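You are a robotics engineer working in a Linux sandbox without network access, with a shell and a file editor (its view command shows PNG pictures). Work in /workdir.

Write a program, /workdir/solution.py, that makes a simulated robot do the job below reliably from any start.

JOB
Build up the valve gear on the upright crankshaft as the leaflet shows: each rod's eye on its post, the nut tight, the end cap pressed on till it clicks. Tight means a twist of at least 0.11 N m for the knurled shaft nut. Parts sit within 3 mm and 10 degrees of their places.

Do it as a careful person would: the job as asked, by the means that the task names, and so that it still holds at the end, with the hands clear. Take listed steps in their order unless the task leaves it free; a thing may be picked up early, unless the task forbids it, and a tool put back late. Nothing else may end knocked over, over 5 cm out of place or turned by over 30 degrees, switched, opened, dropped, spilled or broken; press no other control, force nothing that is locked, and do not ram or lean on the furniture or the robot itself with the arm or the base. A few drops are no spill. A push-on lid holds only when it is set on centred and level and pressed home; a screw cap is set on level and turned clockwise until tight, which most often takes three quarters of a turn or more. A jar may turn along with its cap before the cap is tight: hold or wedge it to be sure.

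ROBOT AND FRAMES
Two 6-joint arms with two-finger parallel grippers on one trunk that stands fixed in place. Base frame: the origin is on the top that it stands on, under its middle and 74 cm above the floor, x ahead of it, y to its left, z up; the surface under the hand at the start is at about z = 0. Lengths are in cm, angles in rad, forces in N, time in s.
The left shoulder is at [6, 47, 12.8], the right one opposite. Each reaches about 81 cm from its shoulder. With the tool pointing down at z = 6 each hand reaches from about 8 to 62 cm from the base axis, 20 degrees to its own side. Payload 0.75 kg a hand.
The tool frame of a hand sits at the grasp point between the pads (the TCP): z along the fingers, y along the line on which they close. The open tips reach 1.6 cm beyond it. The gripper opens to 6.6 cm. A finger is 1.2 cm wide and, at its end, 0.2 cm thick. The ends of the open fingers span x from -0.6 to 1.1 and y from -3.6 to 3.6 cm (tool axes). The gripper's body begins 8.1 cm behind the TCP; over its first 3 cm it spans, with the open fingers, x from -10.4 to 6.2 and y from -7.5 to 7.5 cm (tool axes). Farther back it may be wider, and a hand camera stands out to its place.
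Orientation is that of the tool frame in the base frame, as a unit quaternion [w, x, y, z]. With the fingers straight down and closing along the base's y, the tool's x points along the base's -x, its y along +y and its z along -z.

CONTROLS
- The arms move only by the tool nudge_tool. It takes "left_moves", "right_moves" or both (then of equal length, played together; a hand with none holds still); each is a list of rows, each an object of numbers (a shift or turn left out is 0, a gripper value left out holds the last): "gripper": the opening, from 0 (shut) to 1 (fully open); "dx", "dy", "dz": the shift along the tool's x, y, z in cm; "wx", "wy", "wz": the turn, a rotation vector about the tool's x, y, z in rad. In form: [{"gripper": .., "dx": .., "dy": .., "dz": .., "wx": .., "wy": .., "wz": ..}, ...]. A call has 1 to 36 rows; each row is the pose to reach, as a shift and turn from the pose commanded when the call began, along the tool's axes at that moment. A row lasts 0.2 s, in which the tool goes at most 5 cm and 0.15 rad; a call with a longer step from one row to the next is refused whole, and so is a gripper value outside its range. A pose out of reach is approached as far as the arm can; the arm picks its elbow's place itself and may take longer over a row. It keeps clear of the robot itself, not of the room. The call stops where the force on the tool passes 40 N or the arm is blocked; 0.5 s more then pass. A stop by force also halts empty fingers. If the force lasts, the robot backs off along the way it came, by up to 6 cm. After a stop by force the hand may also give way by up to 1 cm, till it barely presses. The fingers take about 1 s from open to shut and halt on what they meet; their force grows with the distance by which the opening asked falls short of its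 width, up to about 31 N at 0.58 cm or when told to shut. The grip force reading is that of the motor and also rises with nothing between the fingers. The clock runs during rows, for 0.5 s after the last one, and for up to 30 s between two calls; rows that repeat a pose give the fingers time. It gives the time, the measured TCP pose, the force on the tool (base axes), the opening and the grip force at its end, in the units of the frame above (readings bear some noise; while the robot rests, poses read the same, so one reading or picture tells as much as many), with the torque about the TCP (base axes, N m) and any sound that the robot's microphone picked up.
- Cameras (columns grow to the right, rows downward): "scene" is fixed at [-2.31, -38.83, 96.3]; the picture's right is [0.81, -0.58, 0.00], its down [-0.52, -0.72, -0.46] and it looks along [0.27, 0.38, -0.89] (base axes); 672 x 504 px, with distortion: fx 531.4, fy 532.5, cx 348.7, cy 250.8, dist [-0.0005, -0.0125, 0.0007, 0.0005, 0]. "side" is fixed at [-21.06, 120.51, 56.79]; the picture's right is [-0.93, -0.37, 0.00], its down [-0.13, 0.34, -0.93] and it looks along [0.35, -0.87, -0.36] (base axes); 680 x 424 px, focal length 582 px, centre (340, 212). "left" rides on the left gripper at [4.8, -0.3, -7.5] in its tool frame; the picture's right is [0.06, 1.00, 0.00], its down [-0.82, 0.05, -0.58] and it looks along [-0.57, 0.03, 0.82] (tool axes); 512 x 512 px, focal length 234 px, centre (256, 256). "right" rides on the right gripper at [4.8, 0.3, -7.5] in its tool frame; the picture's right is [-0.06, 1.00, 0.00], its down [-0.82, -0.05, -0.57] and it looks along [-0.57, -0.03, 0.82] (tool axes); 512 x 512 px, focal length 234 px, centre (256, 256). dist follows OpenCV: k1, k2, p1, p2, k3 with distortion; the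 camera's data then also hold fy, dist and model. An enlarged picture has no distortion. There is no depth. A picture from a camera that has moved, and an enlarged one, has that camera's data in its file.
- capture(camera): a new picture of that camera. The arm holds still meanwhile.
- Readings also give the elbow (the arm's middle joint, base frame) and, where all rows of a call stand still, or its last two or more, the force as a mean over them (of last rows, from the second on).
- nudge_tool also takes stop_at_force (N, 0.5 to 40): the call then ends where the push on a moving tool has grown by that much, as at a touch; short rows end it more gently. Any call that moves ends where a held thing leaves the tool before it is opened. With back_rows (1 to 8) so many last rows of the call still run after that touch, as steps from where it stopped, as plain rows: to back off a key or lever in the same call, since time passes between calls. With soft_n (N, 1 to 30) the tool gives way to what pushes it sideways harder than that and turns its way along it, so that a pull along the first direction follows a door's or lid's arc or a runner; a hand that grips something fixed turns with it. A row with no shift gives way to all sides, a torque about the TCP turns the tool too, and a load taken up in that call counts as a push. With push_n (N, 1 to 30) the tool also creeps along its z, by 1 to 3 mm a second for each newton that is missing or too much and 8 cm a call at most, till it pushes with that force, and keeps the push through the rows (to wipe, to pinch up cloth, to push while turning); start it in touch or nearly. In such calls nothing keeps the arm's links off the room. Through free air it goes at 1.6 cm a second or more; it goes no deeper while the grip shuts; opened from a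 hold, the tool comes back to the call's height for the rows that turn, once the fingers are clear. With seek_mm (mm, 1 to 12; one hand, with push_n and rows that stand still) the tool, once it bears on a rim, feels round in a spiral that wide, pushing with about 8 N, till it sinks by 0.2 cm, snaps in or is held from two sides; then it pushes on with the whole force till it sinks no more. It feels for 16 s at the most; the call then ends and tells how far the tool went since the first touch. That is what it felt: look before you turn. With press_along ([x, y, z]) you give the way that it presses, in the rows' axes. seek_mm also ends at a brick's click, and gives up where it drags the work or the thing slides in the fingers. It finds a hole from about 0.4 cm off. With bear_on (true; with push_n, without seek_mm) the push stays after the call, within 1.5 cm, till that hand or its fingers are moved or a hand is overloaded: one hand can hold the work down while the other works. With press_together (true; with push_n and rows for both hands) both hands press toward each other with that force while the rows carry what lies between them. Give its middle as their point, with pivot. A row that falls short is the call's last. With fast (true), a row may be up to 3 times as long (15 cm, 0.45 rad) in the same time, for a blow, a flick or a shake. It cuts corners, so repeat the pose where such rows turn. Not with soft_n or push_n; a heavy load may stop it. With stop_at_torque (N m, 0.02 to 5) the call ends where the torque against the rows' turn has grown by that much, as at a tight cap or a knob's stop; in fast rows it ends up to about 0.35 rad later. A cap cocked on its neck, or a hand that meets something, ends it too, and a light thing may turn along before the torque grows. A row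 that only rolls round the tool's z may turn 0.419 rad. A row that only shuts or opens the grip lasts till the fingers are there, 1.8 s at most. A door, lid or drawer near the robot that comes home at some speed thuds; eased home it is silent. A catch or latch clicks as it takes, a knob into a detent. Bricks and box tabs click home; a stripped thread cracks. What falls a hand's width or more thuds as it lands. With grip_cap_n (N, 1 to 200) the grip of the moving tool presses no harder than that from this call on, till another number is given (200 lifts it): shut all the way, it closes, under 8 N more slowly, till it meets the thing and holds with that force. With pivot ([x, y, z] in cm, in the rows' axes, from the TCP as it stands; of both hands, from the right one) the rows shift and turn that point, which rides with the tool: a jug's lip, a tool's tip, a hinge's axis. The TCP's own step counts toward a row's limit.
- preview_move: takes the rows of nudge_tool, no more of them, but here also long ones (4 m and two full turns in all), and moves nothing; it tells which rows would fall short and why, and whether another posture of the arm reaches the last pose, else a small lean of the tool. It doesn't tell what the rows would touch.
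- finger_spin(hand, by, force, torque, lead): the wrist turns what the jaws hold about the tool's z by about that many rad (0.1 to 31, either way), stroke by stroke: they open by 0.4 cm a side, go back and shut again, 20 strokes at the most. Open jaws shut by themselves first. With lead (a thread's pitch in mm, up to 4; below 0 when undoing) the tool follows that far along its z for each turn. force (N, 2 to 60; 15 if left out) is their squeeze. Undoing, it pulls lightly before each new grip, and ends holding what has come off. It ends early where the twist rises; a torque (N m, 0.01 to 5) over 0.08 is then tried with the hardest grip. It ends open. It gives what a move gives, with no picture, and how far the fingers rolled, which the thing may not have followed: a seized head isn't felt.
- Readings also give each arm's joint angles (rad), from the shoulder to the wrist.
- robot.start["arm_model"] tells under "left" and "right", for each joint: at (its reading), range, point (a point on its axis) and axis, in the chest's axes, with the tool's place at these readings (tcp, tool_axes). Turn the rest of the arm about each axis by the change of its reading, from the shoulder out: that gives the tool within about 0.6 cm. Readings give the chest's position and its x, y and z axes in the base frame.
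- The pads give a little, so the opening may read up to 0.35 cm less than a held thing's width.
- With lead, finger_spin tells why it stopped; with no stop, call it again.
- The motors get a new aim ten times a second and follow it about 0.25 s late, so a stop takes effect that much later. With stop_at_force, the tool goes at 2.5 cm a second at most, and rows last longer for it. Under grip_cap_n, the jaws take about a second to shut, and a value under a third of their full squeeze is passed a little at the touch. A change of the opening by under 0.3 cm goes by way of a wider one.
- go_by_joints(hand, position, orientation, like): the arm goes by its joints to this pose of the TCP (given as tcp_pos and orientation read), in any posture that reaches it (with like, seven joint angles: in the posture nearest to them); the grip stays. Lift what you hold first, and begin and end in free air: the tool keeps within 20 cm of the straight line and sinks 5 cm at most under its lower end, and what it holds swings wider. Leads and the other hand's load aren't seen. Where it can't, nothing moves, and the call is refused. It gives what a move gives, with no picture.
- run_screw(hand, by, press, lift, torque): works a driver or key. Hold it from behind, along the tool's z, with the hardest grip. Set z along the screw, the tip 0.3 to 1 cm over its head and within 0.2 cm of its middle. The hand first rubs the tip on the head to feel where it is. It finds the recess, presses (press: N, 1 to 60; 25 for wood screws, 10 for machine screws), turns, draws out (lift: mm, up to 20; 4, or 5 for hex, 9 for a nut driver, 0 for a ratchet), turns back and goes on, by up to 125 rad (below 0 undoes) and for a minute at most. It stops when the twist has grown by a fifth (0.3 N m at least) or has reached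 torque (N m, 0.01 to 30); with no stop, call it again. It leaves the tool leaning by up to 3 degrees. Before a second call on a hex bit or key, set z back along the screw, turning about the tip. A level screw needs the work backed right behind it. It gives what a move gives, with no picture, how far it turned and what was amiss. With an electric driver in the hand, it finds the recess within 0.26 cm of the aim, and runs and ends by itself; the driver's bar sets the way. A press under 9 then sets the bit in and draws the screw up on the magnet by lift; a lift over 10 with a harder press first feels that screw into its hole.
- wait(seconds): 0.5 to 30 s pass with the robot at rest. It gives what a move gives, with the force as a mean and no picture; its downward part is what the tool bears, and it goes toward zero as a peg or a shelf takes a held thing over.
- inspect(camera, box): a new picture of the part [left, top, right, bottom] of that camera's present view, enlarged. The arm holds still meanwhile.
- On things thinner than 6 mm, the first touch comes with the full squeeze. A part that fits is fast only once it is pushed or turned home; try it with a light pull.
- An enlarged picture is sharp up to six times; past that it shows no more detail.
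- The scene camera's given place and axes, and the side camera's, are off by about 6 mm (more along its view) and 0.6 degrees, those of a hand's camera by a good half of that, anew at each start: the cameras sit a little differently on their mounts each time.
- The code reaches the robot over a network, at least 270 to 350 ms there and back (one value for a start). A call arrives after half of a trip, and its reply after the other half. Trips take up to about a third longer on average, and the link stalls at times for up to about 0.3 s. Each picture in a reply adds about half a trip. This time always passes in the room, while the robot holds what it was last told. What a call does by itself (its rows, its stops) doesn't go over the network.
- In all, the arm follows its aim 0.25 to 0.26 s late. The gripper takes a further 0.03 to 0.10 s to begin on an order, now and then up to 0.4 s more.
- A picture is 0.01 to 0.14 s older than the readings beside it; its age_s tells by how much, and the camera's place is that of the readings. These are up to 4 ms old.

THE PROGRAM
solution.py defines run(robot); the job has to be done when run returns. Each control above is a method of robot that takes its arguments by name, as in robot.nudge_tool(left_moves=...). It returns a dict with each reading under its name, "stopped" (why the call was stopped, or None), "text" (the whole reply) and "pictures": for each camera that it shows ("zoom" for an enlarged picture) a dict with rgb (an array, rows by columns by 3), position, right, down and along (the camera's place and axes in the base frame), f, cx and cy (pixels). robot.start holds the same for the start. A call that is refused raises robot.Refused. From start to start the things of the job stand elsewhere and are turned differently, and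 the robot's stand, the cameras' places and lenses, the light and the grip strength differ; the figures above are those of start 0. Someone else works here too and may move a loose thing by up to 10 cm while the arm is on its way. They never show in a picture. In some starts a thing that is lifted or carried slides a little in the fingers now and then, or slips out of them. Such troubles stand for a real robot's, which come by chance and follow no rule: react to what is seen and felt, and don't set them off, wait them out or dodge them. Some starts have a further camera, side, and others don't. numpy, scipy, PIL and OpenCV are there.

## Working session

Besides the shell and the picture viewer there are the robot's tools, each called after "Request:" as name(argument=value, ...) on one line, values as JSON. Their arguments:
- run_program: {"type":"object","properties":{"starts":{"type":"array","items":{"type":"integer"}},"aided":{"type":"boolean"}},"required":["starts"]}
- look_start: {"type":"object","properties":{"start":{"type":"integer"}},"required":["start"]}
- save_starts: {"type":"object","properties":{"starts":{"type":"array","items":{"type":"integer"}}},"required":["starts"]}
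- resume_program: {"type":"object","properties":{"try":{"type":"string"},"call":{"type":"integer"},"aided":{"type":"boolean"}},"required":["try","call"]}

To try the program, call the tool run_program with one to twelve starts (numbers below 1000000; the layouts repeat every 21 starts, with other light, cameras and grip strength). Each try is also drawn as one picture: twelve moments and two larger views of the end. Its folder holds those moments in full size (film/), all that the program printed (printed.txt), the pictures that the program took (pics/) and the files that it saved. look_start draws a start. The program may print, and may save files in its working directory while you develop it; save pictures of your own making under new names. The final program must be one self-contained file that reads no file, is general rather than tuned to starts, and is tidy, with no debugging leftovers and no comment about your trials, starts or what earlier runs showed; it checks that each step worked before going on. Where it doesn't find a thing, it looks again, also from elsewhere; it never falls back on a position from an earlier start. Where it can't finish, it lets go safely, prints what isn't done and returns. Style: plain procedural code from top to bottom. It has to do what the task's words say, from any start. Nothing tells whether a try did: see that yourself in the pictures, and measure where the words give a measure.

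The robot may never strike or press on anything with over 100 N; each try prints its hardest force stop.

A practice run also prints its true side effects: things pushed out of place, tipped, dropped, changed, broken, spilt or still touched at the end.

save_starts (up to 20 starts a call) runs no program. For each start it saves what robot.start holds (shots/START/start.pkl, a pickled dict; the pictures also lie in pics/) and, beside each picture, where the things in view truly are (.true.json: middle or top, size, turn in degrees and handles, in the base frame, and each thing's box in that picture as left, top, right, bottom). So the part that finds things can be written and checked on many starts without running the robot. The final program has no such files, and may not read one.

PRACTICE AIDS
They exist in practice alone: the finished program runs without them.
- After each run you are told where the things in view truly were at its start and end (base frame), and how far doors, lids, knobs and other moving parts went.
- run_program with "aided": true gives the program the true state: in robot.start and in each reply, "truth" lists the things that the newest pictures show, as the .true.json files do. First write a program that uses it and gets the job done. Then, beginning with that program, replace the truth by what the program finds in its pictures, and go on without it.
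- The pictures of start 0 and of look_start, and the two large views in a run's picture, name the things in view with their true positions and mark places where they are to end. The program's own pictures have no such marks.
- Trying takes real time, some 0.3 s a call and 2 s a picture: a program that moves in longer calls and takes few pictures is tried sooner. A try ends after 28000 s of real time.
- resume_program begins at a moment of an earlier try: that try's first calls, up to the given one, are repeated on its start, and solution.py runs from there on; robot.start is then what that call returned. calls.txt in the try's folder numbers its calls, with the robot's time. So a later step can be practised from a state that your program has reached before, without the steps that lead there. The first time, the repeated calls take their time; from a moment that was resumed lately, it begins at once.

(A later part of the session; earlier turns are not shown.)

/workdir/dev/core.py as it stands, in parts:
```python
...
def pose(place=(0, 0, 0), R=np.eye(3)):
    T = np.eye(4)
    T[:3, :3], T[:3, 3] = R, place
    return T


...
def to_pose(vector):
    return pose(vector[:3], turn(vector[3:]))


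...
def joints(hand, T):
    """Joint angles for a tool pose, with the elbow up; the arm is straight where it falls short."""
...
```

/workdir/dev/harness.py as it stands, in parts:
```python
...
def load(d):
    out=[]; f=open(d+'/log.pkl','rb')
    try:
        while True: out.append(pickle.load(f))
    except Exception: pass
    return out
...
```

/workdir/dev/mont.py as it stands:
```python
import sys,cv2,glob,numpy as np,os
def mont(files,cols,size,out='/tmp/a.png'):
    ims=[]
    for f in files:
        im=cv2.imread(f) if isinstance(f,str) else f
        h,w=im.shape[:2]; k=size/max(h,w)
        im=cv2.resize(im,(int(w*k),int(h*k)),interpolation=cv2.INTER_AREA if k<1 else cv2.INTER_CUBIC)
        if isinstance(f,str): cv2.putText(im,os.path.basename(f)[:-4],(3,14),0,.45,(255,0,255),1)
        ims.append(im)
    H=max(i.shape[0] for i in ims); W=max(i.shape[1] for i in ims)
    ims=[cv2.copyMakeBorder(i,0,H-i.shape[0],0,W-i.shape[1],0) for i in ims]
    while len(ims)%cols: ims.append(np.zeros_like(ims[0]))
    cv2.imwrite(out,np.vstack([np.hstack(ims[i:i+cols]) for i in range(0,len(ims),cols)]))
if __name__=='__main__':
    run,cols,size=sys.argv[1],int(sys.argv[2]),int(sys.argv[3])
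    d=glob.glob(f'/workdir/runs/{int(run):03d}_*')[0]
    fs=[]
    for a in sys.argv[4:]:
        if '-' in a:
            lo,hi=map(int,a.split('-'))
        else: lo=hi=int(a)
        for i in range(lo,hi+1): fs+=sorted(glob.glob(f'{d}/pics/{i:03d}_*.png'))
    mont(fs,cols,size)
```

```bash
cd /workdir; cat > dev/lags.py <<'E'
import sys; sys.path.insert(0,'/workdir/dev')
from dv import *
import harness
def rd(r,h):
    w,x,y,z=r[h+'_orientation']; return pose(r[h+'_tcp_pos'],Rotation.from_quat([x,y,z,w]).as_matrix())
def series(run,h):
    L=harness.load(run); C=None; qp=None; ap=None; out=[]
    for n,name,k,r in L:
        if name=='go_by_joints' and k['hand']==h:
            w,x,y,z=k['orientation']; C=pose(k['position'],Rotation.from_quat([x,y,z,w]).as_matrix())
        elif name=='nudge_tool' and C is not None and h+'_moves' in k:
            m=k[h+'_moves'][-1]; C=C@to_pose([m[a] for a in('dx','dy','dz','wx','wy','wz')])
        else: continue
        q=joints(h,rd(r,h)); a=joints(h,C)
        if qp is not None: out.append((n,name,len(k.get(h+'_moves',[])),a-ap,q-qp,q-a,q,np.delete(r[h+'_joint angles'],2),r))
        qp=q; ap=a
    return out
if __name__=='__main__':
    f=lambda v:' '.join('%6.1f'%(x*1e3) for x in v)
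    for n,name,rows,da,dq,lag,q,qr,r in series(sys.argv[1],sys.argv[2]):
        if int(sys.argv[3])<=n<=int(sys.argv[4]): print(n,name[:2],'%2d'%rows,'daim',f(da),'| dq',f(dq),'| lag',f(lag))
E
python3 dev/lags.py runs/012_start18 left 160 192; python3 dev/lags.py runs/012_start10 left 64 70
```

```text
160 go  0 daim    5.0  -72.7  309.2    8.0  128.9    8.0 | dq    0.7  -73.1  297.7    0.8  126.0    4.1 | lag   -2.3   28.8    5.1   -3.1   -9.4   -3.6
162 nu  4 daim   -5.0   14.4   58.2    3.8  -62.9  -17.0 | dq   -1.8    0.4   49.2    5.6  -45.2  -13.7 | lag    1.0   14.8   -4.0   -1.3    8.3   -0.4
163 nu  8 daim    0.0   40.0    0.0    0.0    0.0    0.0 | dq   -0.5   28.2   16.2    0.8  -10.9   -0.5 | lag    0.5    3.0   12.2   -0.5   -2.6   -0.9
164 nu  3 daim    3.4  -64.0   96.7   -9.5  -92.5   14.5 | dq    0.0  -32.7   80.1   -8.2  -78.3   12.5 | lag   -2.9   34.3   -4.3    0.8   11.7   -2.8
165 nu  2 daim    0.0    0.0    0.0   16.6   -0.0  -14.9 | dq    0.1   -4.5    7.6    8.7   -8.3   -9.7 | lag   -2.8   29.8    3.3   -7.2    3.4    2.4
166 nu  9 daim    0.0   51.4   -0.0   -0.0    0.0   -0.0 | dq    2.5   11.6   -1.8    5.8    0.9   -3.1 | lag   -0.3  -10.0    1.5   -1.4    4.3   -0.7
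167 nu  2 daim    0.0    0.0  -25.1    0.0   17.6    0.0 | dq   -2.3   18.2  -12.7   -4.3   12.8    3.3 | lag   -2.6    8.3   13.9   -5.7   -0.5    2.6
169 nu  3 daim  -11.5  -69.4   54.0   17.5  -55.1  -16.3 | dq   -6.4  -45.0   38.9   17.8  -46.3  -13.7 | lag    2.5   32.7   -1.3   -5.3    8.3    5.2
170 nu  2 daim    0.0    0.0    0.0  -13.9   12.1   -0.7 | dq   -0.2   -2.5    4.3   -7.0    2.6   -0.1 | lag    2.3   30.2    3.0    1.7   -1.2    5.8
171 nu  2 daim    0.0    0.0    0.0    9.3  -14.3   -0.8 | dq    0.2   -3.2    6.1    4.5  -14.9   -1.3 | lag    2.5   27.0    9.1   -3.2   -1.7    5.3
172 nu  2 daim    0.0   -0.0    0.0  -11.4   12.2   -0.0 | dq   -1.3   -2.5    2.5   -5.7    1.8   -1.2 | lag    1.2   24.6   11.7    2.6  -12.2    4.0
173 nu  8 daim    0.0   46.3   -0.0    0.0    0.0    0.0 | dq    0.6   16.0  -11.2   -1.4   16.7   -3.6 | lag    1.8   -5.8    0.5    1.2    4.6    0.4
174 nu  2 daim    0.0    0.0  -27.9   -0.0   31.1   -0.0 | dq    1.2   12.6   -8.3    2.5    3.3   -1.6 | lag    3.0    6.8   20.1    3.7  -23.2   -1.2
176 nu  3 daim   -5.4  -40.9    0.0   15.1  -15.5    6.9 | dq   -6.9  -11.0  -11.9   10.8   11.0    7.8 | lag    1.5   36.7    8.1   -0.6    3.3   -0.3
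177 nu 10 daim    0.0   58.2    0.0    0.0   -0.0   -0.0 | dq    1.4   22.2    0.8    1.2   -0.3   -0.4 | lag    2.9    0.7    8.9    0.6    3.0   -0.7
178 nu  3 daim    0.0   -0.0  -41.0   -0.0   39.2    0.5 | dq   -0.1    5.7  -34.8   -0.1   35.4   -2.0 | lag    2.8    6.4   15.1    0.5   -0.7   -3.3
180 nu  2 daim   -0.0  -96.0  112.5   -8.9 -111.0   19.7 | dq   -0.6  -75.3  103.0   -6.3 -110.3   23.4 | lag    2.2   27.2    5.7    3.1   -0.0    0.4
181 nu  2 daim    0.0    0.0    0.0   14.9   13.4  -13.1 | dq   -0.0    0.7   -1.3    7.2    2.6  -10.2 | lag    2.2   27.9    4.3   -4.7  -10.9    3.3
182 nu  2 daim    0.0    0.0   -0.0   -0.0    3.0   13.1 | dq   -0.9   -0.5   -0.2    1.9    0.1    0.6 | lag    1.3   27.4    4.1   -2.7  -13.8   -9.2
183 nu  2 daim    0.0   -0.0    0.0   -0.0    3.2    3.6 | dq    0.1   -0.5    0.1   -0.1    0.4    4.2 | lag    1.4   26.9    4.2   -2.8  -16.7   -8.6
184 nu 10 daim    0.0   60.2    0.0   -0.0    0.0   -0.0 | dq   -1.2   18.8   -6.7    2.0   12.5    6.0 | lag    0.2  -14.5   -2.5   -0.9   -4.2   -2.6
185 nu  2 daim    0.0    0.0  -37.4    0.0   26.7   -0.0 | dq   -0.4   17.0  -25.6    0.7   29.5    0.2 | lag   -0.2    2.5    9.3   -0.2   -1.3   -2.4
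187 nu  2 daim    5.4  -45.4   35.7    0.0  -47.3  -20.3 | dq    4.2  -16.6   28.1   -2.0  -42.4  -10.9 | lag   -1.4   31.3    1.7   -2.1    3.6    6.9
188 nu  2 daim   -0.0    0.0   -0.0    0.0   -2.5   -7.2 | dq   -0.7   -4.2    7.0    2.1   -9.5  -12.2 | lag   -2.1   27.1    8.8   -0.0   -3.5    1.9
189 nu  8 daim    0.0   39.4   -0.0   -0.0   -0.0    0.0 | dq   -0.7   12.1    2.7   -3.8   -0.9   -0.8 | lag   -2.8   -0.2   11.5   -3.9   -4.4    1.1
190 nu  5 daim   -6.9  -32.8  112.1    5.0 -116.7   -3.0 | dq   -1.5   -5.4  103.8    2.5 -117.9   -5.0 | lag    2.5   27.2    3.2   -6.4   -5.6   -0.9
191 nu  6 daim   -0.0   41.3   68.7    0.9  -87.6   -0.0 | dq   -1.6   16.4   64.7    4.4  -82.4    4.8 | lag    0.9    2.4   -0.8   -2.9   -0.4    3.9
192 nu  2 daim    3.4    2.4    6.4   -7.9   -8.8   -3.7 | dq    2.1    6.5    6.1   -4.5   -6.9   -7.1 | lag   -0.4    6.5   -1.2    0.6    1.5    0.5
65 nu  5 daim    1.6   73.0   46.1   -8.0  -97.1    8.0 | dq    6.0   41.5   48.8   -9.1  -93.7    9.3 | lag    0.7   -1.0    2.7   -1.0    4.9    2.6
66 nu  4 daim   -5.8   34.2   16.9   13.0  -49.4  -14.6 | dq   -4.4   40.4   17.4    9.2  -54.4  -10.8 | lag    2.1    5.3    3.2   -4.7   -0.1    6.4
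67 nu  3 daim    5.4  -28.3    0.0  -12.2   14.4   12.2 | dq    0.2    0.0    1.6   -5.6   11.7    0.5 | lag   -3.2   33.6    4.8    1.9   -2.9   -5.3
68 nu  3 daim    1.9   -6.3  -15.9    9.3  -16.1    3.7 | dq   -0.1  -10.5   -7.2    4.2  -12.2    5.9 | lag   -5.2   29.4   13.5   -3.2    1.0   -3.0
69 nu  2 daim    0.0   -0.0    0.0   -0.0    0.0    0.0 | dq    1.3    0.0   -1.6   -0.1    1.6    1.4 | lag   -3.9   29.4   11.9   -3.3    2.6   -1.6
70 nu  5 daim   -0.0  -79.1  -69.6    0.0  158.1   -0.0 | dq    1.4  -77.3  -73.4    3.5  155.4   -0.2 | lag   -2.5   31.2    8.0    0.2   -0.1   -1.8
```

```bash
cd /workdir; ls; ls dev dev/src runs; wc -l dev/src/*.py dev/*.py; cat solution.py
```

```text
dev
pics
runs
shots
solution.py
start0
dev:
__pycache__
aided.py
ba.py
build.py
core.py
dev_tools.py
dv.py
harness.py
lags.py
leaflets.pkl
lib0.py
mont.py
parts_ba.py
plan_test.py
src
stand_ba.py
vis.py

dev/src:
a_geometry.py
b_arm.py
c_edges.py
d_models.py
e_travel.py
f_calibrate.py
g_survey.py
h_handle.py
j_assemble.py

runs:
003_start1
004_start1
005_start1
006_start0
006_start1
006_start11
006_start6
007_start0
007_start10
007_start5
008_start0
008_start10
008_start5
009_start0
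009_start10
009_start2
010_start0
011_start0
012_start0
012_start10
012_start12
012_start14
012_start18
012_start4
    77 dev/src/a_geometry.py
   180 dev/src/b_arm.py
   212 dev/src/c_edges.py
   143 dev/src/d_models.py
   114 dev/src/e_travel.py
   155 dev/src/f_calibrate.py
    71 dev/src/g_survey.py
   236 dev/src/h_handle.py
   119 dev/src/j_assemble.py
    53 dev/aided.py
    44 dev/ba.py
     4 dev/build.py
  1307 dev/core.py
    23 dev/dev_tools.py
    51 dev/dv.py
    51 dev/harness.py
    21 dev/lags.py
    78 dev/lib0.py
    23 dev/mont.py
    43 dev/parts_ba.py
    24 dev/plan_test.py
    22 dev/stand_ba.py
   117 dev/vis.py
  3168 total
import sys; sys.path.insert(0,'/workdir/dev')
import core, harness
from core import *
from aided import *
def main(robot):
    setup(robot); collect(); save('survey'); steps(0,11)
    h=fetch(11); save('held11',hand=h); seat=bring_over_stud(h,11); save('over11',hand=h)
def run(robot): harness.wrap(main,robot)
```

```bash
cd /workdir; cat dev/src/a_geometry.py dev/src/b_arm.py
```

```text
import numpy as np
import cv2
from numpy.linalg import inv, norm
from scipy import fft
from scipy.spatial import cKDTree
from scipy.spatial.transform import Rotation

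HANDS = ("left", "right")
UP = np.array([0.0, 0.0, 1.0])
state = {}


class Trouble(Exception):
    """A step that could not be done."""


# ---------------------------------------------------------------- geometry

def turn(vector):
    return cv2.Rodrigues(np.array(vector, float))[0]


def angles(R):
    return Rotation.from_matrix(R).as_rotvec()


def pose(place=(0, 0, 0), R=np.eye(3)):
    T = np.eye(4)
    T[:3, :3], T[:3, 3] = R, place
    return T


def about_z(a):
    c, s = np.cos(a), np.sin(a)
    return np.array([[c, -s, 0], [s, c, 0], [0, 0, 1]])


def about_y(a):
    c, s = np.cos(a), np.sin(a)
    return np.array([[c, 0, s], [0, 1, 0], [-s, 0, c]])


def upright(x, y, z, yaw=0.0):
    return pose((x, y, z), about_z(yaw))


def to_vector(T):
    return np.r_[T[:3, 3], angles(T[:3, :3])]


def to_pose(vector):
    return pose(vector[:3], turn(vector[3:]))


def apply(T, points):
    return np.asarray(points, float) @ T[:3, :3].T + T[:3, 3]


def shifted(T, shift):
    return pose(shift) @ T


def heading(T):
    return np.arctan2(T[1, 0], T[0, 0])


def tilt(T):
    return np.arccos(np.clip(T[2, 2], -1, 1))


def wrap(a):
    return (a + np.pi) % (2 * np.pi) - np.pi


def between(A, B, t):
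    return pose(A[:3, 3] + t * (B[:3, 3] - A[:3, 3]), A[:3, :3] @ turn(t * angles(A[:3, :3].T @ B[:3, :3])))


# ---------------------------------------------------------------- the arms

SIDE = {"left": 1, "right": -1}
SHOULDER = {hand: np.array([6.0, 47.0 * SIDE[hand], 12.8]) for hand in HANDS}
UPPER_ARM, ELBOW_SET, FOREARM, WRIST_TO_TCP = np.hypot(30, 6), np.arctan2(6, 30), 30.0, 19.97
JOINT_LOW = np.array([-2.9, -1.7, 0.45, -1.5, 0.2, -2.93])
JOINT_HIGH = np.array([2.9, 1.1, 2.98, 1.5, 2.08, 2.93])
FRICTION = np.array([1.7, 11, 7.7, 4, 4.7, 4]) / 1000
SAG = np.array([0, 14.4, 7.9, 0, 0, 0]) / 1000
MOUNT = {"left": to_pose([4.78, -0.294, -7.37, -0.4899, -0.4606, 1.4596]),
         "right": to_pose([4.80, 0.297, -7.37, -0.4682, -0.4977, 1.5748])}
TIP = 1.6
PINCH = np.array([0.3, 0, 1.55])
FULL_OPENING = 6.6


def links(hand, q):
    """Tool pose, elbow and wrist at the joint angles q."""
    s = SIDE[hand]
    R = about_z(-s * q[0]) @ about_y(q[1])
    elbow = SHOULDER[hand] + R @ [6, 0, 30]
    R = R @ about_y(q[2])
    wrist = elbow + R[:, 2] * FOREARM
    R = R @ about_z(-s * q[3]) @ about_y(q[4]) @ about_z(-s * q[5])
    return pose(wrist + R[:, 2] * WRIST_TO_TCP, R), elbow, wrist


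def joints(hand, T):
    """Joint angles for a tool pose, with the elbow up; the arm is straight where it falls short."""
    s = SIDE[hand]
    w = T[:3, 3] - T[:3, 2] * WRIST_TO_TCP - SHOULDER[hand]
    waist = np.arctan2(w[1], w[0])
    bend = np.arccos(np.clip((w @ w - UPPER_ARM ** 2 - FOREARM ** 2) / (2 * UPPER_ARM * FOREARM), -1, 1))
    lift = np.arctan2(norm(w[:2]), w[2]) - np.arctan2(FOREARM * np.sin(bend), UPPER_ARM + FOREARM * np.cos(bend))
    M = (about_z(waist) @ about_y(lift + bend)).T @ T[:3, :3]
    return np.array([-s * waist, lift - ELBOW_SET, bend + ELBOW_SET, -s * np.arctan2(M[1, 2], M[0, 2]),
                     np.arccos(np.clip(M[2, 2], -1, 1)), -s * np.arctan2(M[2, 1], -M[2, 0])])


def solve(hand, T):
    """The joint readings at which the tool truly has the pose T, or None if it is out of reach."""
    true = joints(hand, T)
    q = true - state[hand]["errors"][:6]
    if true[2] < ELBOW_SET + 0.1 or (q < JOINT_LOW).any() or (q > JOINT_HIGH).any():
        return None
    return q


def tool_pose(hand, q=None):
    return links(hand, (state[hand]["q"] if q is None else q) + state[hand]["errors"][:6])[0]


def camera_mount(hand):
    return to_pose(state[hand]["errors"][6:]) @ MOUNT[hand]


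def camera_pose(hand, q=None):
    return tool_pose(hand, q) @ camera_mount(hand)


def outward(hand, point):
    way = np.r_[np.asarray(point, float)[:2] - SHOULDER[hand][:2], 0]
    return way / norm(way)


def hand_down(hand, place, yaw, lean=0.0):
    """Fingers down, the camera's side toward yaw, the tips swung away from the shoulder by lean."""
    swing = turn(lean * np.cross(outward(hand, place), UP))
    return pose(place, swing @ about_z(yaw) @ np.diag([1.0, -1, -1]))


def take_readings(reply):
    state["reply"] = reply
    for hand in HANDS:
        w, x, y, z = reply[hand + "_orientation"]
        T = pose(reply[hand + "_tcp_pos"], Rotation.from_quat([x, y, z, w]).as_matrix())
        state[hand].update(read=T, q=joints(hand, T), width=reply[hand + "_grip_width"])


def begin(robot):
    state.clear()
    state["robot"] = robot
    for hand in HANDS:
        state[hand] = {"errors": np.zeros(12), "sag": SAG.copy(), "way": np.zeros(6), "holds": None, "bias": np.zeros(3),
                       "lens": {key: robot.start["pictures"][hand][key] for key in ("f", "cx", "cy")}}
    take_readings(robot.start)
    for hand in HANDS:
        state[hand].update(aim=state[hand]["q"], first=state[hand]["q"])


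def lose_aim(hand):
    state[hand]["aim"], state[hand]["way"] = state[hand]["q"] - state[hand]["sag"], np.zeros(6)


def check_stop(hand):
    if state["reply"]["stopped"]:
        lose_aim(hand)
        raise Trouble("the %s arm was stopped: %s" % (hand, state["reply"]["stopped"]))


def command(hand, aims, opening=None, **options):
    """Plays joint aims as rows."""
    arm = state[hand]
    while aims:
        batch, aims = aims[:36], aims[36:]
        origin = inv(links(hand, arm["aim"])[0])
        rows = [dict(zip(("dx", "dy", "dz", "wx", "wy", "wz"), to_vector(origin @ links(hand, q)[0]).tolist()))
                for q in batch]
        if opening is not None:
            rows[0]["gripper"] = float(np.clip(opening / FULL_OPENING, 0, 1))
        reply = state["robot"].nudge_tool(**{hand + "_moves": rows}, **options)
        take_readings(reply)
        arm["aim"] = batch[-1]
        check_stop(hand)


def subdivide(hand, path, speed):
    """Cuts a joint path into steps that one row each can make."""
    out = []
    for a, b in zip(path, path[1:]):
        marks = [links(hand, a + (b - a) * t)[0] for t in np.linspace(0, 1, 9)]
        steps = np.array([to_vector(inv(A) @ B) for A, B in zip(marks, marks[1:])])
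        count = int(np.ceil(8 * max(norm(steps[:, :3], axis=1).max() / speed, norm(steps[:, 3:], axis=1).max() / 0.14)))
        out += [a + (b - a) * (i + 1) / max(count, 1) for i in range(max(count, 1))]
    return out


def follow(hand, path, speed=4.5, opening=None, free=True, rest=1, **options):
    """Moves through joint readings; each joint is aimed past its goal by what friction and sag will hold back."""
    arm = state[hand]
    last, aim, way, aims = arm["q"], arm["aim"], arm["way"].copy(), [arm["aim"]]
    start, moved = arm["q"], np.zeros(6, bool)
    for q in path:
        moving = abs(q - last) > 0.0007
        way[moving] = np.sign(q - last)[moving]
        aim = np.where(moving, q - arm["sag"] + way * FRICTION, aim)
        last, moved = np.where(moving, q, last), moved | moving
        aims.append(aim)
    arm["way"] = way
    command(hand, subdivide(hand, aims, speed) + [aim] * rest, opening, **options)
    if free:
        seen = arm["q"] - aim + way * FRICTION
        learn = moved & ((abs(arm["q"] - start) > 0.002) | ((arm["sag"] - seen) * way > 0))
        arm["sag"] = np.where(learn, np.clip(seen, SAG - 0.03, SAG + 0.03), arm["sag"])


def swing(hand, q):
    """Goes joint by joint to the readings q."""
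    arm = state[hand]
    way = np.sign(q - arm["q"])
    aim = np.clip(q - arm["sag"] + way * FRICTION, JOINT_LOW - 0.03, JOINT_HIGH + 0.03)
    T = links(hand, aim)[0]
    reply = state["robot"].go_by_joints(hand=hand, position=T[:3, 3].tolist(), like=np.insert(aim, 2, 0).tolist(),
                                        orientation=np.roll(Rotation.from_matrix(T[:3, :3]).as_quat(), 1).tolist())
    take_readings(reply)
    arm["aim"], arm["way"] = aim, way
    check_stop(hand)


def straight(hand, start, goal, step=2.0):
    """Joint readings along the straight way between two tool poses, or None if a part of it is out of reach."""
    change = to_vector(inv(start) @ goal)
    count = int(np.ceil(max(norm(change[:3]) / step, norm(change[3:]) / 0.13, 1)))
    path = [solve(hand, between(start, goal, (i + 1) / count)) for i in range(count)]
    if any(q is None for q in path) or any(abs(a[5] - b[5]) > 1 for a, b in zip(path, path[1:])):
        return None
    return path


def slide(hand, goal, speed=2.0, **options):
    path = straight(hand, tool_pose(hand), goal, speed * 0.7)
    if path is None:
        raise Trouble("a place is out of reach")
    follow(hand, path, speed, **options)


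def grip(hand, opening, rows=2, **options):
    command(hand, [state[hand]["aim"]] * rows, opening, **options)
```

```bash
cd /workdir; cat dev/src/c_edges.py dev/src/d_models.py
```

```text
# ---------------------------------------------------------------- fitting shapes to pictures
# A model is a dict. Its "solids" are upright prisms (outline, bottom, top, which edges show),
# the outline a disc or a convex polygon. Its "marks" are further rings and lines.

def disc(x, y, r):
    return np.array([x, y, r], float)


def box(x0, x1, y0, y1):
    return np.array([[x0, y0], [x1, y0], [x1, y1], [x0, y1]], float)


def ring(x, y, r, z, step, start=0.0, end=2 * np.pi):
    n = max(10, int(r * (end - start) / step))
    a = start + (np.arange(n) + 0.5) / n * (end - start)
    c, s = np.cos(a), np.sin(a)
    return np.stack([x + r * c, y + r * s, np.full(n, z)], 1), np.stack([-s, c, np.zeros(n)], 1)


def line(a, b, step):
    a, b = np.array(a, float), np.array(b, float)
    n = max(2, int(norm(b - a) / step))
    return a + np.outer((np.arange(n) + 0.5) / n, b - a), np.tile((b - a) / norm(b - a), (n, 1))


def outline(shape, low, high, which, eye, step):
    """Points and directions on the top, bottom and side edges of a prism, seen from eye."""
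    out = []
    if shape.ndim == 1:
        x, y, r = shape
        a = np.arctan2(eye[1] - y, eye[0] - x)
        half = np.arccos(min(r / max(np.hypot(eye[0] - x, eye[1] - y), 1e-6), 1))
        if "t" in which:
            out.append(ring(x, y, r, high, step))
        if half > 0.1 and "b" in which:
            out.append(ring(x, y, r, low, step, a - half, a + half))
        if half > 0.1 and "s" in which:
            for b in (a - half, a + half):
                out.append(line([x + r * np.cos(b), y + r * np.sin(b), low],
                                [x + r * np.cos(b), y + r * np.sin(b), high], 2 * step))
        return out
    ends = np.roll(shape, -1, 0)
    front = (ends - shape)[:, 1] * (eye[0] - shape[:, 0]) > (ends - shape)[:, 0] * (eye[1] - shape[:, 1])
    for a, b, near, turning in zip(shape, ends, front, front != np.roll(front, 1)):
        if "t" in which:
            out.append(line([*a, high], [*b, high], 1.5 * step))
        if "b" in which and near:
            out.append(line([*a, low], [*b, low], 1.5 * step))
        if "s" in which and turning:
            out.append(line([*a, low], [*a, high], 2 * step))
    return out


def hidden(points, eye, solids):
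    out = np.zeros(len(points), bool)
    ray = eye - points
    rise = np.where(abs(ray[:, 2]) < 1e-6, 1e-6, ray[:, 2])
    for shape, low, high, _ in solids:
        a, b = (low + 0.01 - points[:, 2]) / rise, (high - 0.01 - points[:, 2]) / rise
        enter, leave = np.maximum(np.minimum(a, b), 0), np.minimum(np.maximum(a, b), 1)
        if shape.ndim == 1:
            e = points[:, :2] - shape[:2]
            t = np.clip(-(e * ray[:, :2]).sum(1) / ((ray[:, :2] ** 2).sum(1) + 1e-9), enter, leave)
            out |= (enter < leave) & (norm(e + t[:, None] * ray[:, :2], axis=1) < shape[2] - 0.012)
        else:
            side = np.roll(shape, -1, 0) - shape
            normal = side[:, ::-1] * [1, -1] / norm(side, axis=1)[:, None]
            speed = ray[:, :2] @ normal.T
            t = -(points[:, :2] @ normal.T - (shape * normal).sum(1) + 0.012) / np.where(abs(speed) < 1e-9, 1e-9, speed)
            out |= (np.maximum(enter, np.where(speed < 0, t, 0).max(1))
                    < np.minimum(leave, np.where(speed >= 0, t, 1).min(1)))
    return out


def edges(model, eye, step):
    """Points and directions on the edges of a model that can be seen from eye."""
    pieces = [piece for solid in model["solids"] for piece in outline(*solid, eye, step)]
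    for mark in model["marks"]:
        pieces.append(ring(*mark[:4], step, *mark[4:]) if np.ndim(mark[0]) == 0 else line(*mark, step))
    points, ways = np.vstack([p for p, _ in pieces]), np.vstack([w for _, w in pieces])
    seen = ~hidden(points, eye, model["solids"])
    return points[seen], ways[seen]


def given_pose(picture):
    u, _, v = np.linalg.svd(np.array([picture["right"], picture["down"], picture["along"]], float).T)
    return pose(picture["position"], u @ v)


def pixels(picture, points):
    """Column and row of points given in the camera's frame."""
    flat = points[..., :2] / np.maximum(points[..., 2:], 0.1)
    return flat * [picture["f"], picture.get("fy", picture["f"])] + [picture["cx"] - 0.5, picture["cy"] - 0.5]


def inside(picture, at, margin=3):
    rows, columns = picture["rgb"].shape[:2]
    return (at > margin).all(-1) & (at[..., 0] < columns - 1 - margin) & (at[..., 1] < rows - 1 - margin)


def tones(picture, blur):
    if ("tones", blur) not in picture:
        picture["tones", blur] = cv2.GaussianBlur(picture["rgb"].astype(np.float32) + 25, (0, 0), blur)
    return picture["tones", blur]


def crossings(picture, model, T, reach, step, blur, covered):
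    """Where, and how strongly, the picture has edges across each edge point of the model at pose T."""
    points, ways = edges(model, inv(T)[:3, 3], step)
    seen = apply(T, points)
    at = pixels(picture, seen)
    along = pixels(picture, apply(T, points + 0.01 * ways)) - at
    length = norm(along, axis=1)
    use = inside(picture, at) & (length * seen[:, 2] / picture["f"] > 0.002) & (seen[:, 2] > 1)
    if covered is not None:
        use &= ~covered(seen)
    if not use.any():
        return None
    points, at, along = points[use], at[use], along[use] / length[use, None]
    across = along[:, ::-1] * [-1, 1]
    s = np.arange(-reach - 1, reach + 1.01, 0.5 if reach <= 5 else 1.0)
    profile = 0
    for k in (-2 * blur, 0, 2 * blur):
        grid = ((at + k * along)[:, None] + s[:, None] * across[:, None]).astype(np.float32)
        profile = profile + cv2.remap(tones(picture, blur), grid, None, cv2.INTER_CUBIC, borderMode=cv2.BORDER_REPLICATE)
    profile = profile / profile.mean(1, keepdims=True)
    slope = norm(profile[:, 2:] - profile[:, :-2], axis=2) / (s[2] - s[0]) * blur / 1.21
    a, b, c = slope[:, :-2], slope[:, 1:-1], slope[:, 2:]
    peak = (b > a) & (b >= c)
    where = s[2:-2] + (s[1] - s[0]) * 0.5 * (a - c) / np.minimum(a - 2 * b + c, -1e-9) * peak
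    b = b * peak
    strength = b * b / (b * b + 0.03 ** 2) * (0.3 + b / (b.max(1, keepdims=True) + 1e-9)) / 1.3
    return points, at, across, where, strength


def nearest_edge(where, strength, now, spread):
    weight = strength * np.exp(-0.5 * ((where - now[:, None]) / spread) ** 2)
    total = weight.sum(1)
    return (weight * where).sum(1) / (total + 1e-12), total / (total + 0.15)


def fit(pictures, model, T, reach=8, step=0.1, prior=(3, 3, 3, 0.3, 0.3, 0.3), covered=None, finest=0.8):
    """Refines the pose T of a model in a camera's frame; prior is how far it may be off, in its own axes.
    Returns the pose, the share of edges that were found and the pose's covariance."""
    back, stiffness, spread = inv(T), 1 / np.square(prior), reach / 1.5
    while True:
        coarse = 2 if spread >= 3 else 1
        found = [(p, crossings(p, model, T, int(np.ceil(max(3, 2.5 * spread))), step * coarse, 0.7 * coarse, covered))
                 for p in pictures]
        found = [(p, *c) for p, c in found if c is not None]
        if not found:
            return T, 0.0, np.diag(1 / stiffness)
        for _ in range(4):
            H, pull, weights = np.diag(stiffness), -stiffness * to_vector(back @ T), []
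            for picture, points, at, across, where, strength in found:
                seen = apply(T, points)
                now = ((pixels(picture, seen) - at) * across).sum(1)
                edge, weight = nearest_edge(where, strength, now, spread)
                a = np.c_[across, -(across * seen[:, :2]).sum(1) / seen[:, 2]] * (picture["f"] / seen[:, 2:]) @ T[:3, :3]
                J = np.c_[a, np.cross(points, a)]
                H = H + J.T @ (J * weight[:, None]) / (2 * spread) ** 2
                pull = pull + J.T @ (weight * (edge - now)) / (2 * spread) ** 2
                weights.append(weight)
            T = T @ to_pose(np.linalg.solve(H, pull))
        if spread <= finest:
            return T, np.concatenate(weights).mean(), inv(H)
        spread = max(finest, spread / 1.6)


def edge_field(view):
    """A field whose size tells how clear an edge is and whose phase is twice the direction across it."""
    view = np.log(view)
    slope = (cv2.Sobel(view, -1, 1, 0) + 1j * cv2.Sobel(view, -1, 0, 1)) / 8
    field = (slope * slope).mean(2)
    return (field / (abs(field) + 0.025 ** 2)).astype(np.complex64)


def plan_view(picture, camera, centre, size, cell, covered=None):
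    """The picture's edge field as seen from above, laid on the level plane through centre."""
    ticks = (np.arange(size) - size // 2) * cell
    seen = apply(inv(camera), np.stack([*np.meshgrid(ticks, ticks), np.zeros((size, size))], -1) + centre)
    at = pixels(picture, seen)
    shrink = picture["f"] * cell / norm(camera[:3, 3] - centre)
    view = cv2.remap(tones(picture, round(max(0.7, 0.4 * shrink), 1)), at.astype(np.float32), None,
                     cv2.INTER_LINEAR, borderMode=cv2.BORDER_REPLICATE)
    field = edge_field(view) * inside(picture, at, 2)
    if covered is not None:
        field[covered(seen.reshape(-1, 3)).reshape(size, size)] = 0
    return field


def smooth_spectrum(field, cells):
    rows, columns = (fft.fftfreq(n).astype(np.float32) ** 2 for n in field.shape)
    return fft.fft2(field) * np.exp(-20 * cells ** 2 * (rows[:, None] + columns))


def match_map(spectrum, model, camera, centre, place, cell):
    """For each shift of the model from place, the share of its edges that the plan view has."""
    size, eye = len(spectrum), camera[:3, 3]
    points, ways = edges(model, apply(inv(place), eye), 1.5 * cell)
    flat = []
    for p in (apply(place, points), apply(place, points + 0.01 * ways)):
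        p = eye + (p - eye) * (centre[2] - eye[2]) / (p[:, 2:] - eye[2]) - centre
        flat.append((p[:, 0] + 1j * p[:, 1]) / cell)
    along = flat[1] - flat[0]
    use = abs(along) > 0.003 / cell
    stamp = np.zeros((size, size), np.complex64)
    np.add.at(stamp, (np.rint(flat[0].imag[use]).astype(int) % size, np.rint(flat[0].real[use]).astype(int) % size),
              -(along[use] / abs(along[use])) ** 2)
    return fft.ifft2(spectrum * np.conj(fft.fft2(stamp))).real / use.sum()


# ---------------------------------------------------------------- the stand and the parts
# The stand's frame lies on the table under the shaft, x toward the back post, y toward the left post.
# A part's frame lies under its bore, with the bore's flat toward -x, like the shaft's; a rod's eye is at +x.

SHAFT_RADIUS, SHAFT_FLAT, SHAFT_FOOT, SHOULDER_TOP, STUD_RADIUS, STUD_TOP = 0.595, 0.457, 8.0, 17.1, 0.388, 19.65
POSTS = {"left": (0, 7.6, 9.4), "right": (0, -7.6, 10.6), "back": (6.2, 0, 12.9)}
PLATE_TOP, PIN_LENGTH = 1.3, 1.2
LEAFLET_LEAN = 0.49
BORE, BORE_FLAT, THROW = 0.624, 0.486, 0.4
PLATE = {"solids": [(box(-4.78, 7.75, -9.46, 9.46), 0, PLATE_TOP, "t"), (disc(0, 0, 1.95), PLATE_TOP, 2.1, "b")], "marks": []}


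def flat_ring(radius, flat, z):
    half = np.arccos(flat / radius)
    width = radius * np.sin(half)
    return [(0, 0, radius, z, np.pi + half, 3 * np.pi - half), ((-flat, -width, z), (-flat, width, z))]


def bare_stand():
    half = np.arccos(SHAFT_FLAT / SHAFT_RADIUS)
    a = np.pi + np.linspace(half, 2 * np.pi - half, 30)
    solids = [PLATE["solids"][0], (disc(0, 0, 2.3), PLATE_TOP, 7.7, ""),
              (SHAFT_RADIUS * np.c_[np.cos(a), np.sin(a)], SHAFT_FOOT, SHOULDER_TOP, "s"),
              (disc(0, 0, STUD_RADIUS), SHOULDER_TOP, STUD_TOP - 0.1, "s")]
    marks = flat_ring(SHAFT_RADIUS, SHAFT_FLAT, SHOULDER_TOP) + [(0, 0, 0.3, STUD_TOP)]
    for x, y, top in POSTS.values():
        solids += [(disc(x, y, 0.54), PLATE_TOP, top, "ts"), (disc(x, y, 0.242), top, top + PIN_LENGTH - 0.11, "s")]
        marks.append((x, y, 0.123, top + PIN_LENGTH))
    return {"solids": solids, "marks": marks}


def part(solids, holes, marks=(), *, height, width, tips, radius, centre=(0, 0), keyed=False, length=0, least=0.55):
    """width: between the fingers; tips: the fingertips' height; centre: where they grip; radius: the outline round it."""
    return {"solids": solids, "marks": [*holes, *marks], "holes": holes, "height": height, "width": width, "tips": tips,
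            "radius": radius, "centre": np.array(centre, float), "keyed": keyed, "length": length, "least": least}


def sheave(x, y):
    return part([(disc(x, y, 1.75), 0, 0.2, "t"), (disc(x, y, 1.4), 0.2, 1.2, "tbs")], flat_ring(BORE, BORE_FLAT, 1.2),
                height=1.2, width=2.8, tips=0.45, radius=1.75, centre=(x, y), keyed=True)


def rod(length):
    shank = np.array([[1.7, -0.575], [length - 0.5, -0.343], [length - 0.5, 0.343], [1.7, 0.575]])
    solids = [(disc(0, 0, 1.8), 0, 0.9, "t"), (disc(length, 0, 0.64), 0, 0.9, "t"), (shank, 0.1, 0.8, "t"),
              (box(-0.77, 0.77, 1.5, 2.37), 0.1, 0.86, "t"), (box(-0.77, 0.77, -2.37, -1.5), 0.1, 0.86, "t")]
    return part(solids, [(0, 0, 1.42, 0.9), (length, 0, 0.288, 0.9)],
                height=0.9, width=1.05, tips=0.2, radius=length - 2.2, centre=(3.0, 0), keyed=True, length=length)


PARTS = {
    "bush": part([(disc(0, 0, 0.95), 0, 0.95, ""), (disc(0, 0, 1.3), 0.95, 1.16, "t"), (disc(0, 0, 1.26), 1.16, 1.2, "t")],
                 [(0, 0, 0.62, 1.2)], height=1.2, width=2.6, tips=0.5, radius=1.3),
    "bright sheave": sheave(0, THROW),
    "black sheave": sheave(0, -THROW),
    "brass sheave": sheave(THROW, 0),
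    "bronze rod": rod(7.2),
    "green rod": rod(5.8),
    "collar": part([(disc(0, 0, 1.975), 0, 0.2, "t"), (disc(0, 0, 1.11), 0.2, 1.06, "tbs"), (disc(0, 0, 1.07), 1.06, 1.1, "t")],
                   [(0, 0, BORE, 1.1)], height=1.1, width=2.2, tips=0.42, radius=2.0),
    "flywheel": part([(disc(0, 0, 2.83), 0, 1.4, "t")], flat_ring(BORE, BORE_FLAT, 1.4), [(0, 0, 2.255, 1.4), (0, 0, 1.107, 1.4)],
                     height=1.4, width=5.7, tips=0.45, radius=2.85, keyed=True),
    "coupling": part([(disc(0, 0, 1.5), 0, 1.0, "ts")], flat_ring(BORE, BORE_FLAT, 1.0),
                     [(0, 1.225, 0.162, 1.0), (0, -1.225, 0.162, 1.0)], height=1.0, width=3.0, tips=0.3, radius=1.5, keyed=True),
    "nut": part([(disc(0, 0, 1.11), 0, 1.2, "t")], [(0, 0, 0.428, 1.2)], height=1.2, width=2.25, tips=0.4, radius=1.15, least=0.4),
    "cap": part([(disc(0, 0, 0.81), 0, 0.7, "ts"), (disc(0, 0, 0.72), 0.7, 1.15, "")], [(0, 0, 0.658, 1.3)],
                height=1.6, width=1.6, tips=0.25, radius=0.8),
}

# The leaflet's steps: each part and its pose on the stand.
STEPS = [("bush", upright(0, 0, 8.0)),
         ("bright sheave", upright(0, 0, 9.2)),
         ("bronze rod", upright(0, THROW, 9.4, np.pi / 2)),
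         ("black sheave", upright(0, 0, 10.4)),
         ("bronze rod", upright(0, -THROW, 10.6, -np.pi / 2)),
         ("collar", upright(0, 0, 11.6)),
         ("brass sheave", upright(0, 0, 12.7)),
         ("green rod", upright(THROW, 0, 12.9)),
         ("collar", upright(0, 0, 13.9)),
         ("flywheel", upright(0, 0, 15.0)),
         ("coupling", upright(0, 0, 16.4)),
         ("nut", upright(0, 0, 17.4)),
         ("cap", upright(0, 0, 18.6))]


def around(centre, radius, low=0.0, high=0.0):
    points = np.c_[np.cos(np.arange(10) * np.pi / 5), np.sin(np.arange(10) * np.pi / 5), np.zeros(10)] * radius + centre
    return np.vstack([points + UP * low, points + UP * high])


def outline_points(name, T):
    model = PARTS[name]
    if model["length"]:
        return apply(T, np.vstack([around((0, 0, 0), 2.4, 0, 0.9), around((model["length"], 0, 0), 0.7, 0, 0.9)]))
    return apply(T, around((*model["centre"], 0), model["radius"], 0, model["height"]))


def gap_to_part(name, T, points):
    """How far points on the table (x, y) lie outside a part's outline."""
    model = PARTS[name]
    x, y = apply(inv(T), np.c_[points, np.zeros(len(points))]).T[:2]
    if model["length"]:
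        return np.minimum(np.hypot(x, y) - 2.5, np.hypot(x - np.clip(x, 0, model["length"]), y) - 0.7)
    return np.hypot(x - model["centre"][0], y - model["centre"][1]) - model["radius"]


def middle(name, T):
    return apply(T, (*PARTS[name]["centre"], 0))


def placed_solids(model, T):
    """A model's solids at an upright pose, with no edges of their own."""
    flat = lambda points: apply(T, np.c_[points, np.zeros(len(points))])[:, :2]
    return [(disc(*flat([shape[:2]])[0], shape[2]) if shape.ndim == 1 else flat(shape), low + T[2, 3], high + T[2, 3], "")
            for shape, low, high, _ in model["solids"]]


def built_stand(count):
    """The stand, with the first parts on it hiding what lies behind them."""
    model = bare_stand()
    for name, seat in STEPS[:count]:
        model["solids"] += placed_solids(PARTS[name], seat)
    return model


def leaflet_edges():
    """The outline of the leaflet's face and of its dark panel; its frame lies under the middle of its foot."""
    marks = []
    for frame in (box(-21, 21, 0, 29.7), box(-19.5, -8.9, 0.9, 8.0)):
        corners = [(0.3 + s * np.sin(LEAFLET_LEAN), y, 0.3 + s * np.cos(LEAFLET_LEAN)) for y, s in frame]
        marks += list(zip(corners, corners[1:] + corners[:1]))
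    return {"solids": [], "marks": marks}


def finger_edges(opening):
    marks = []
    for s in (1, -1):
        front, back = np.array([0.77, s * opening / 2, 1.55]), np.array([-0.155, s * opening / 2, 1.55])
        outer = front + (0, s * 0.395, 0)
        marks += [(front, back), (back, back + (-1.476, s * 0.416, -4)), (outer, outer + (0.6, s * 1.32, -3))]
    return {"solids": [], "marks": marks}
```

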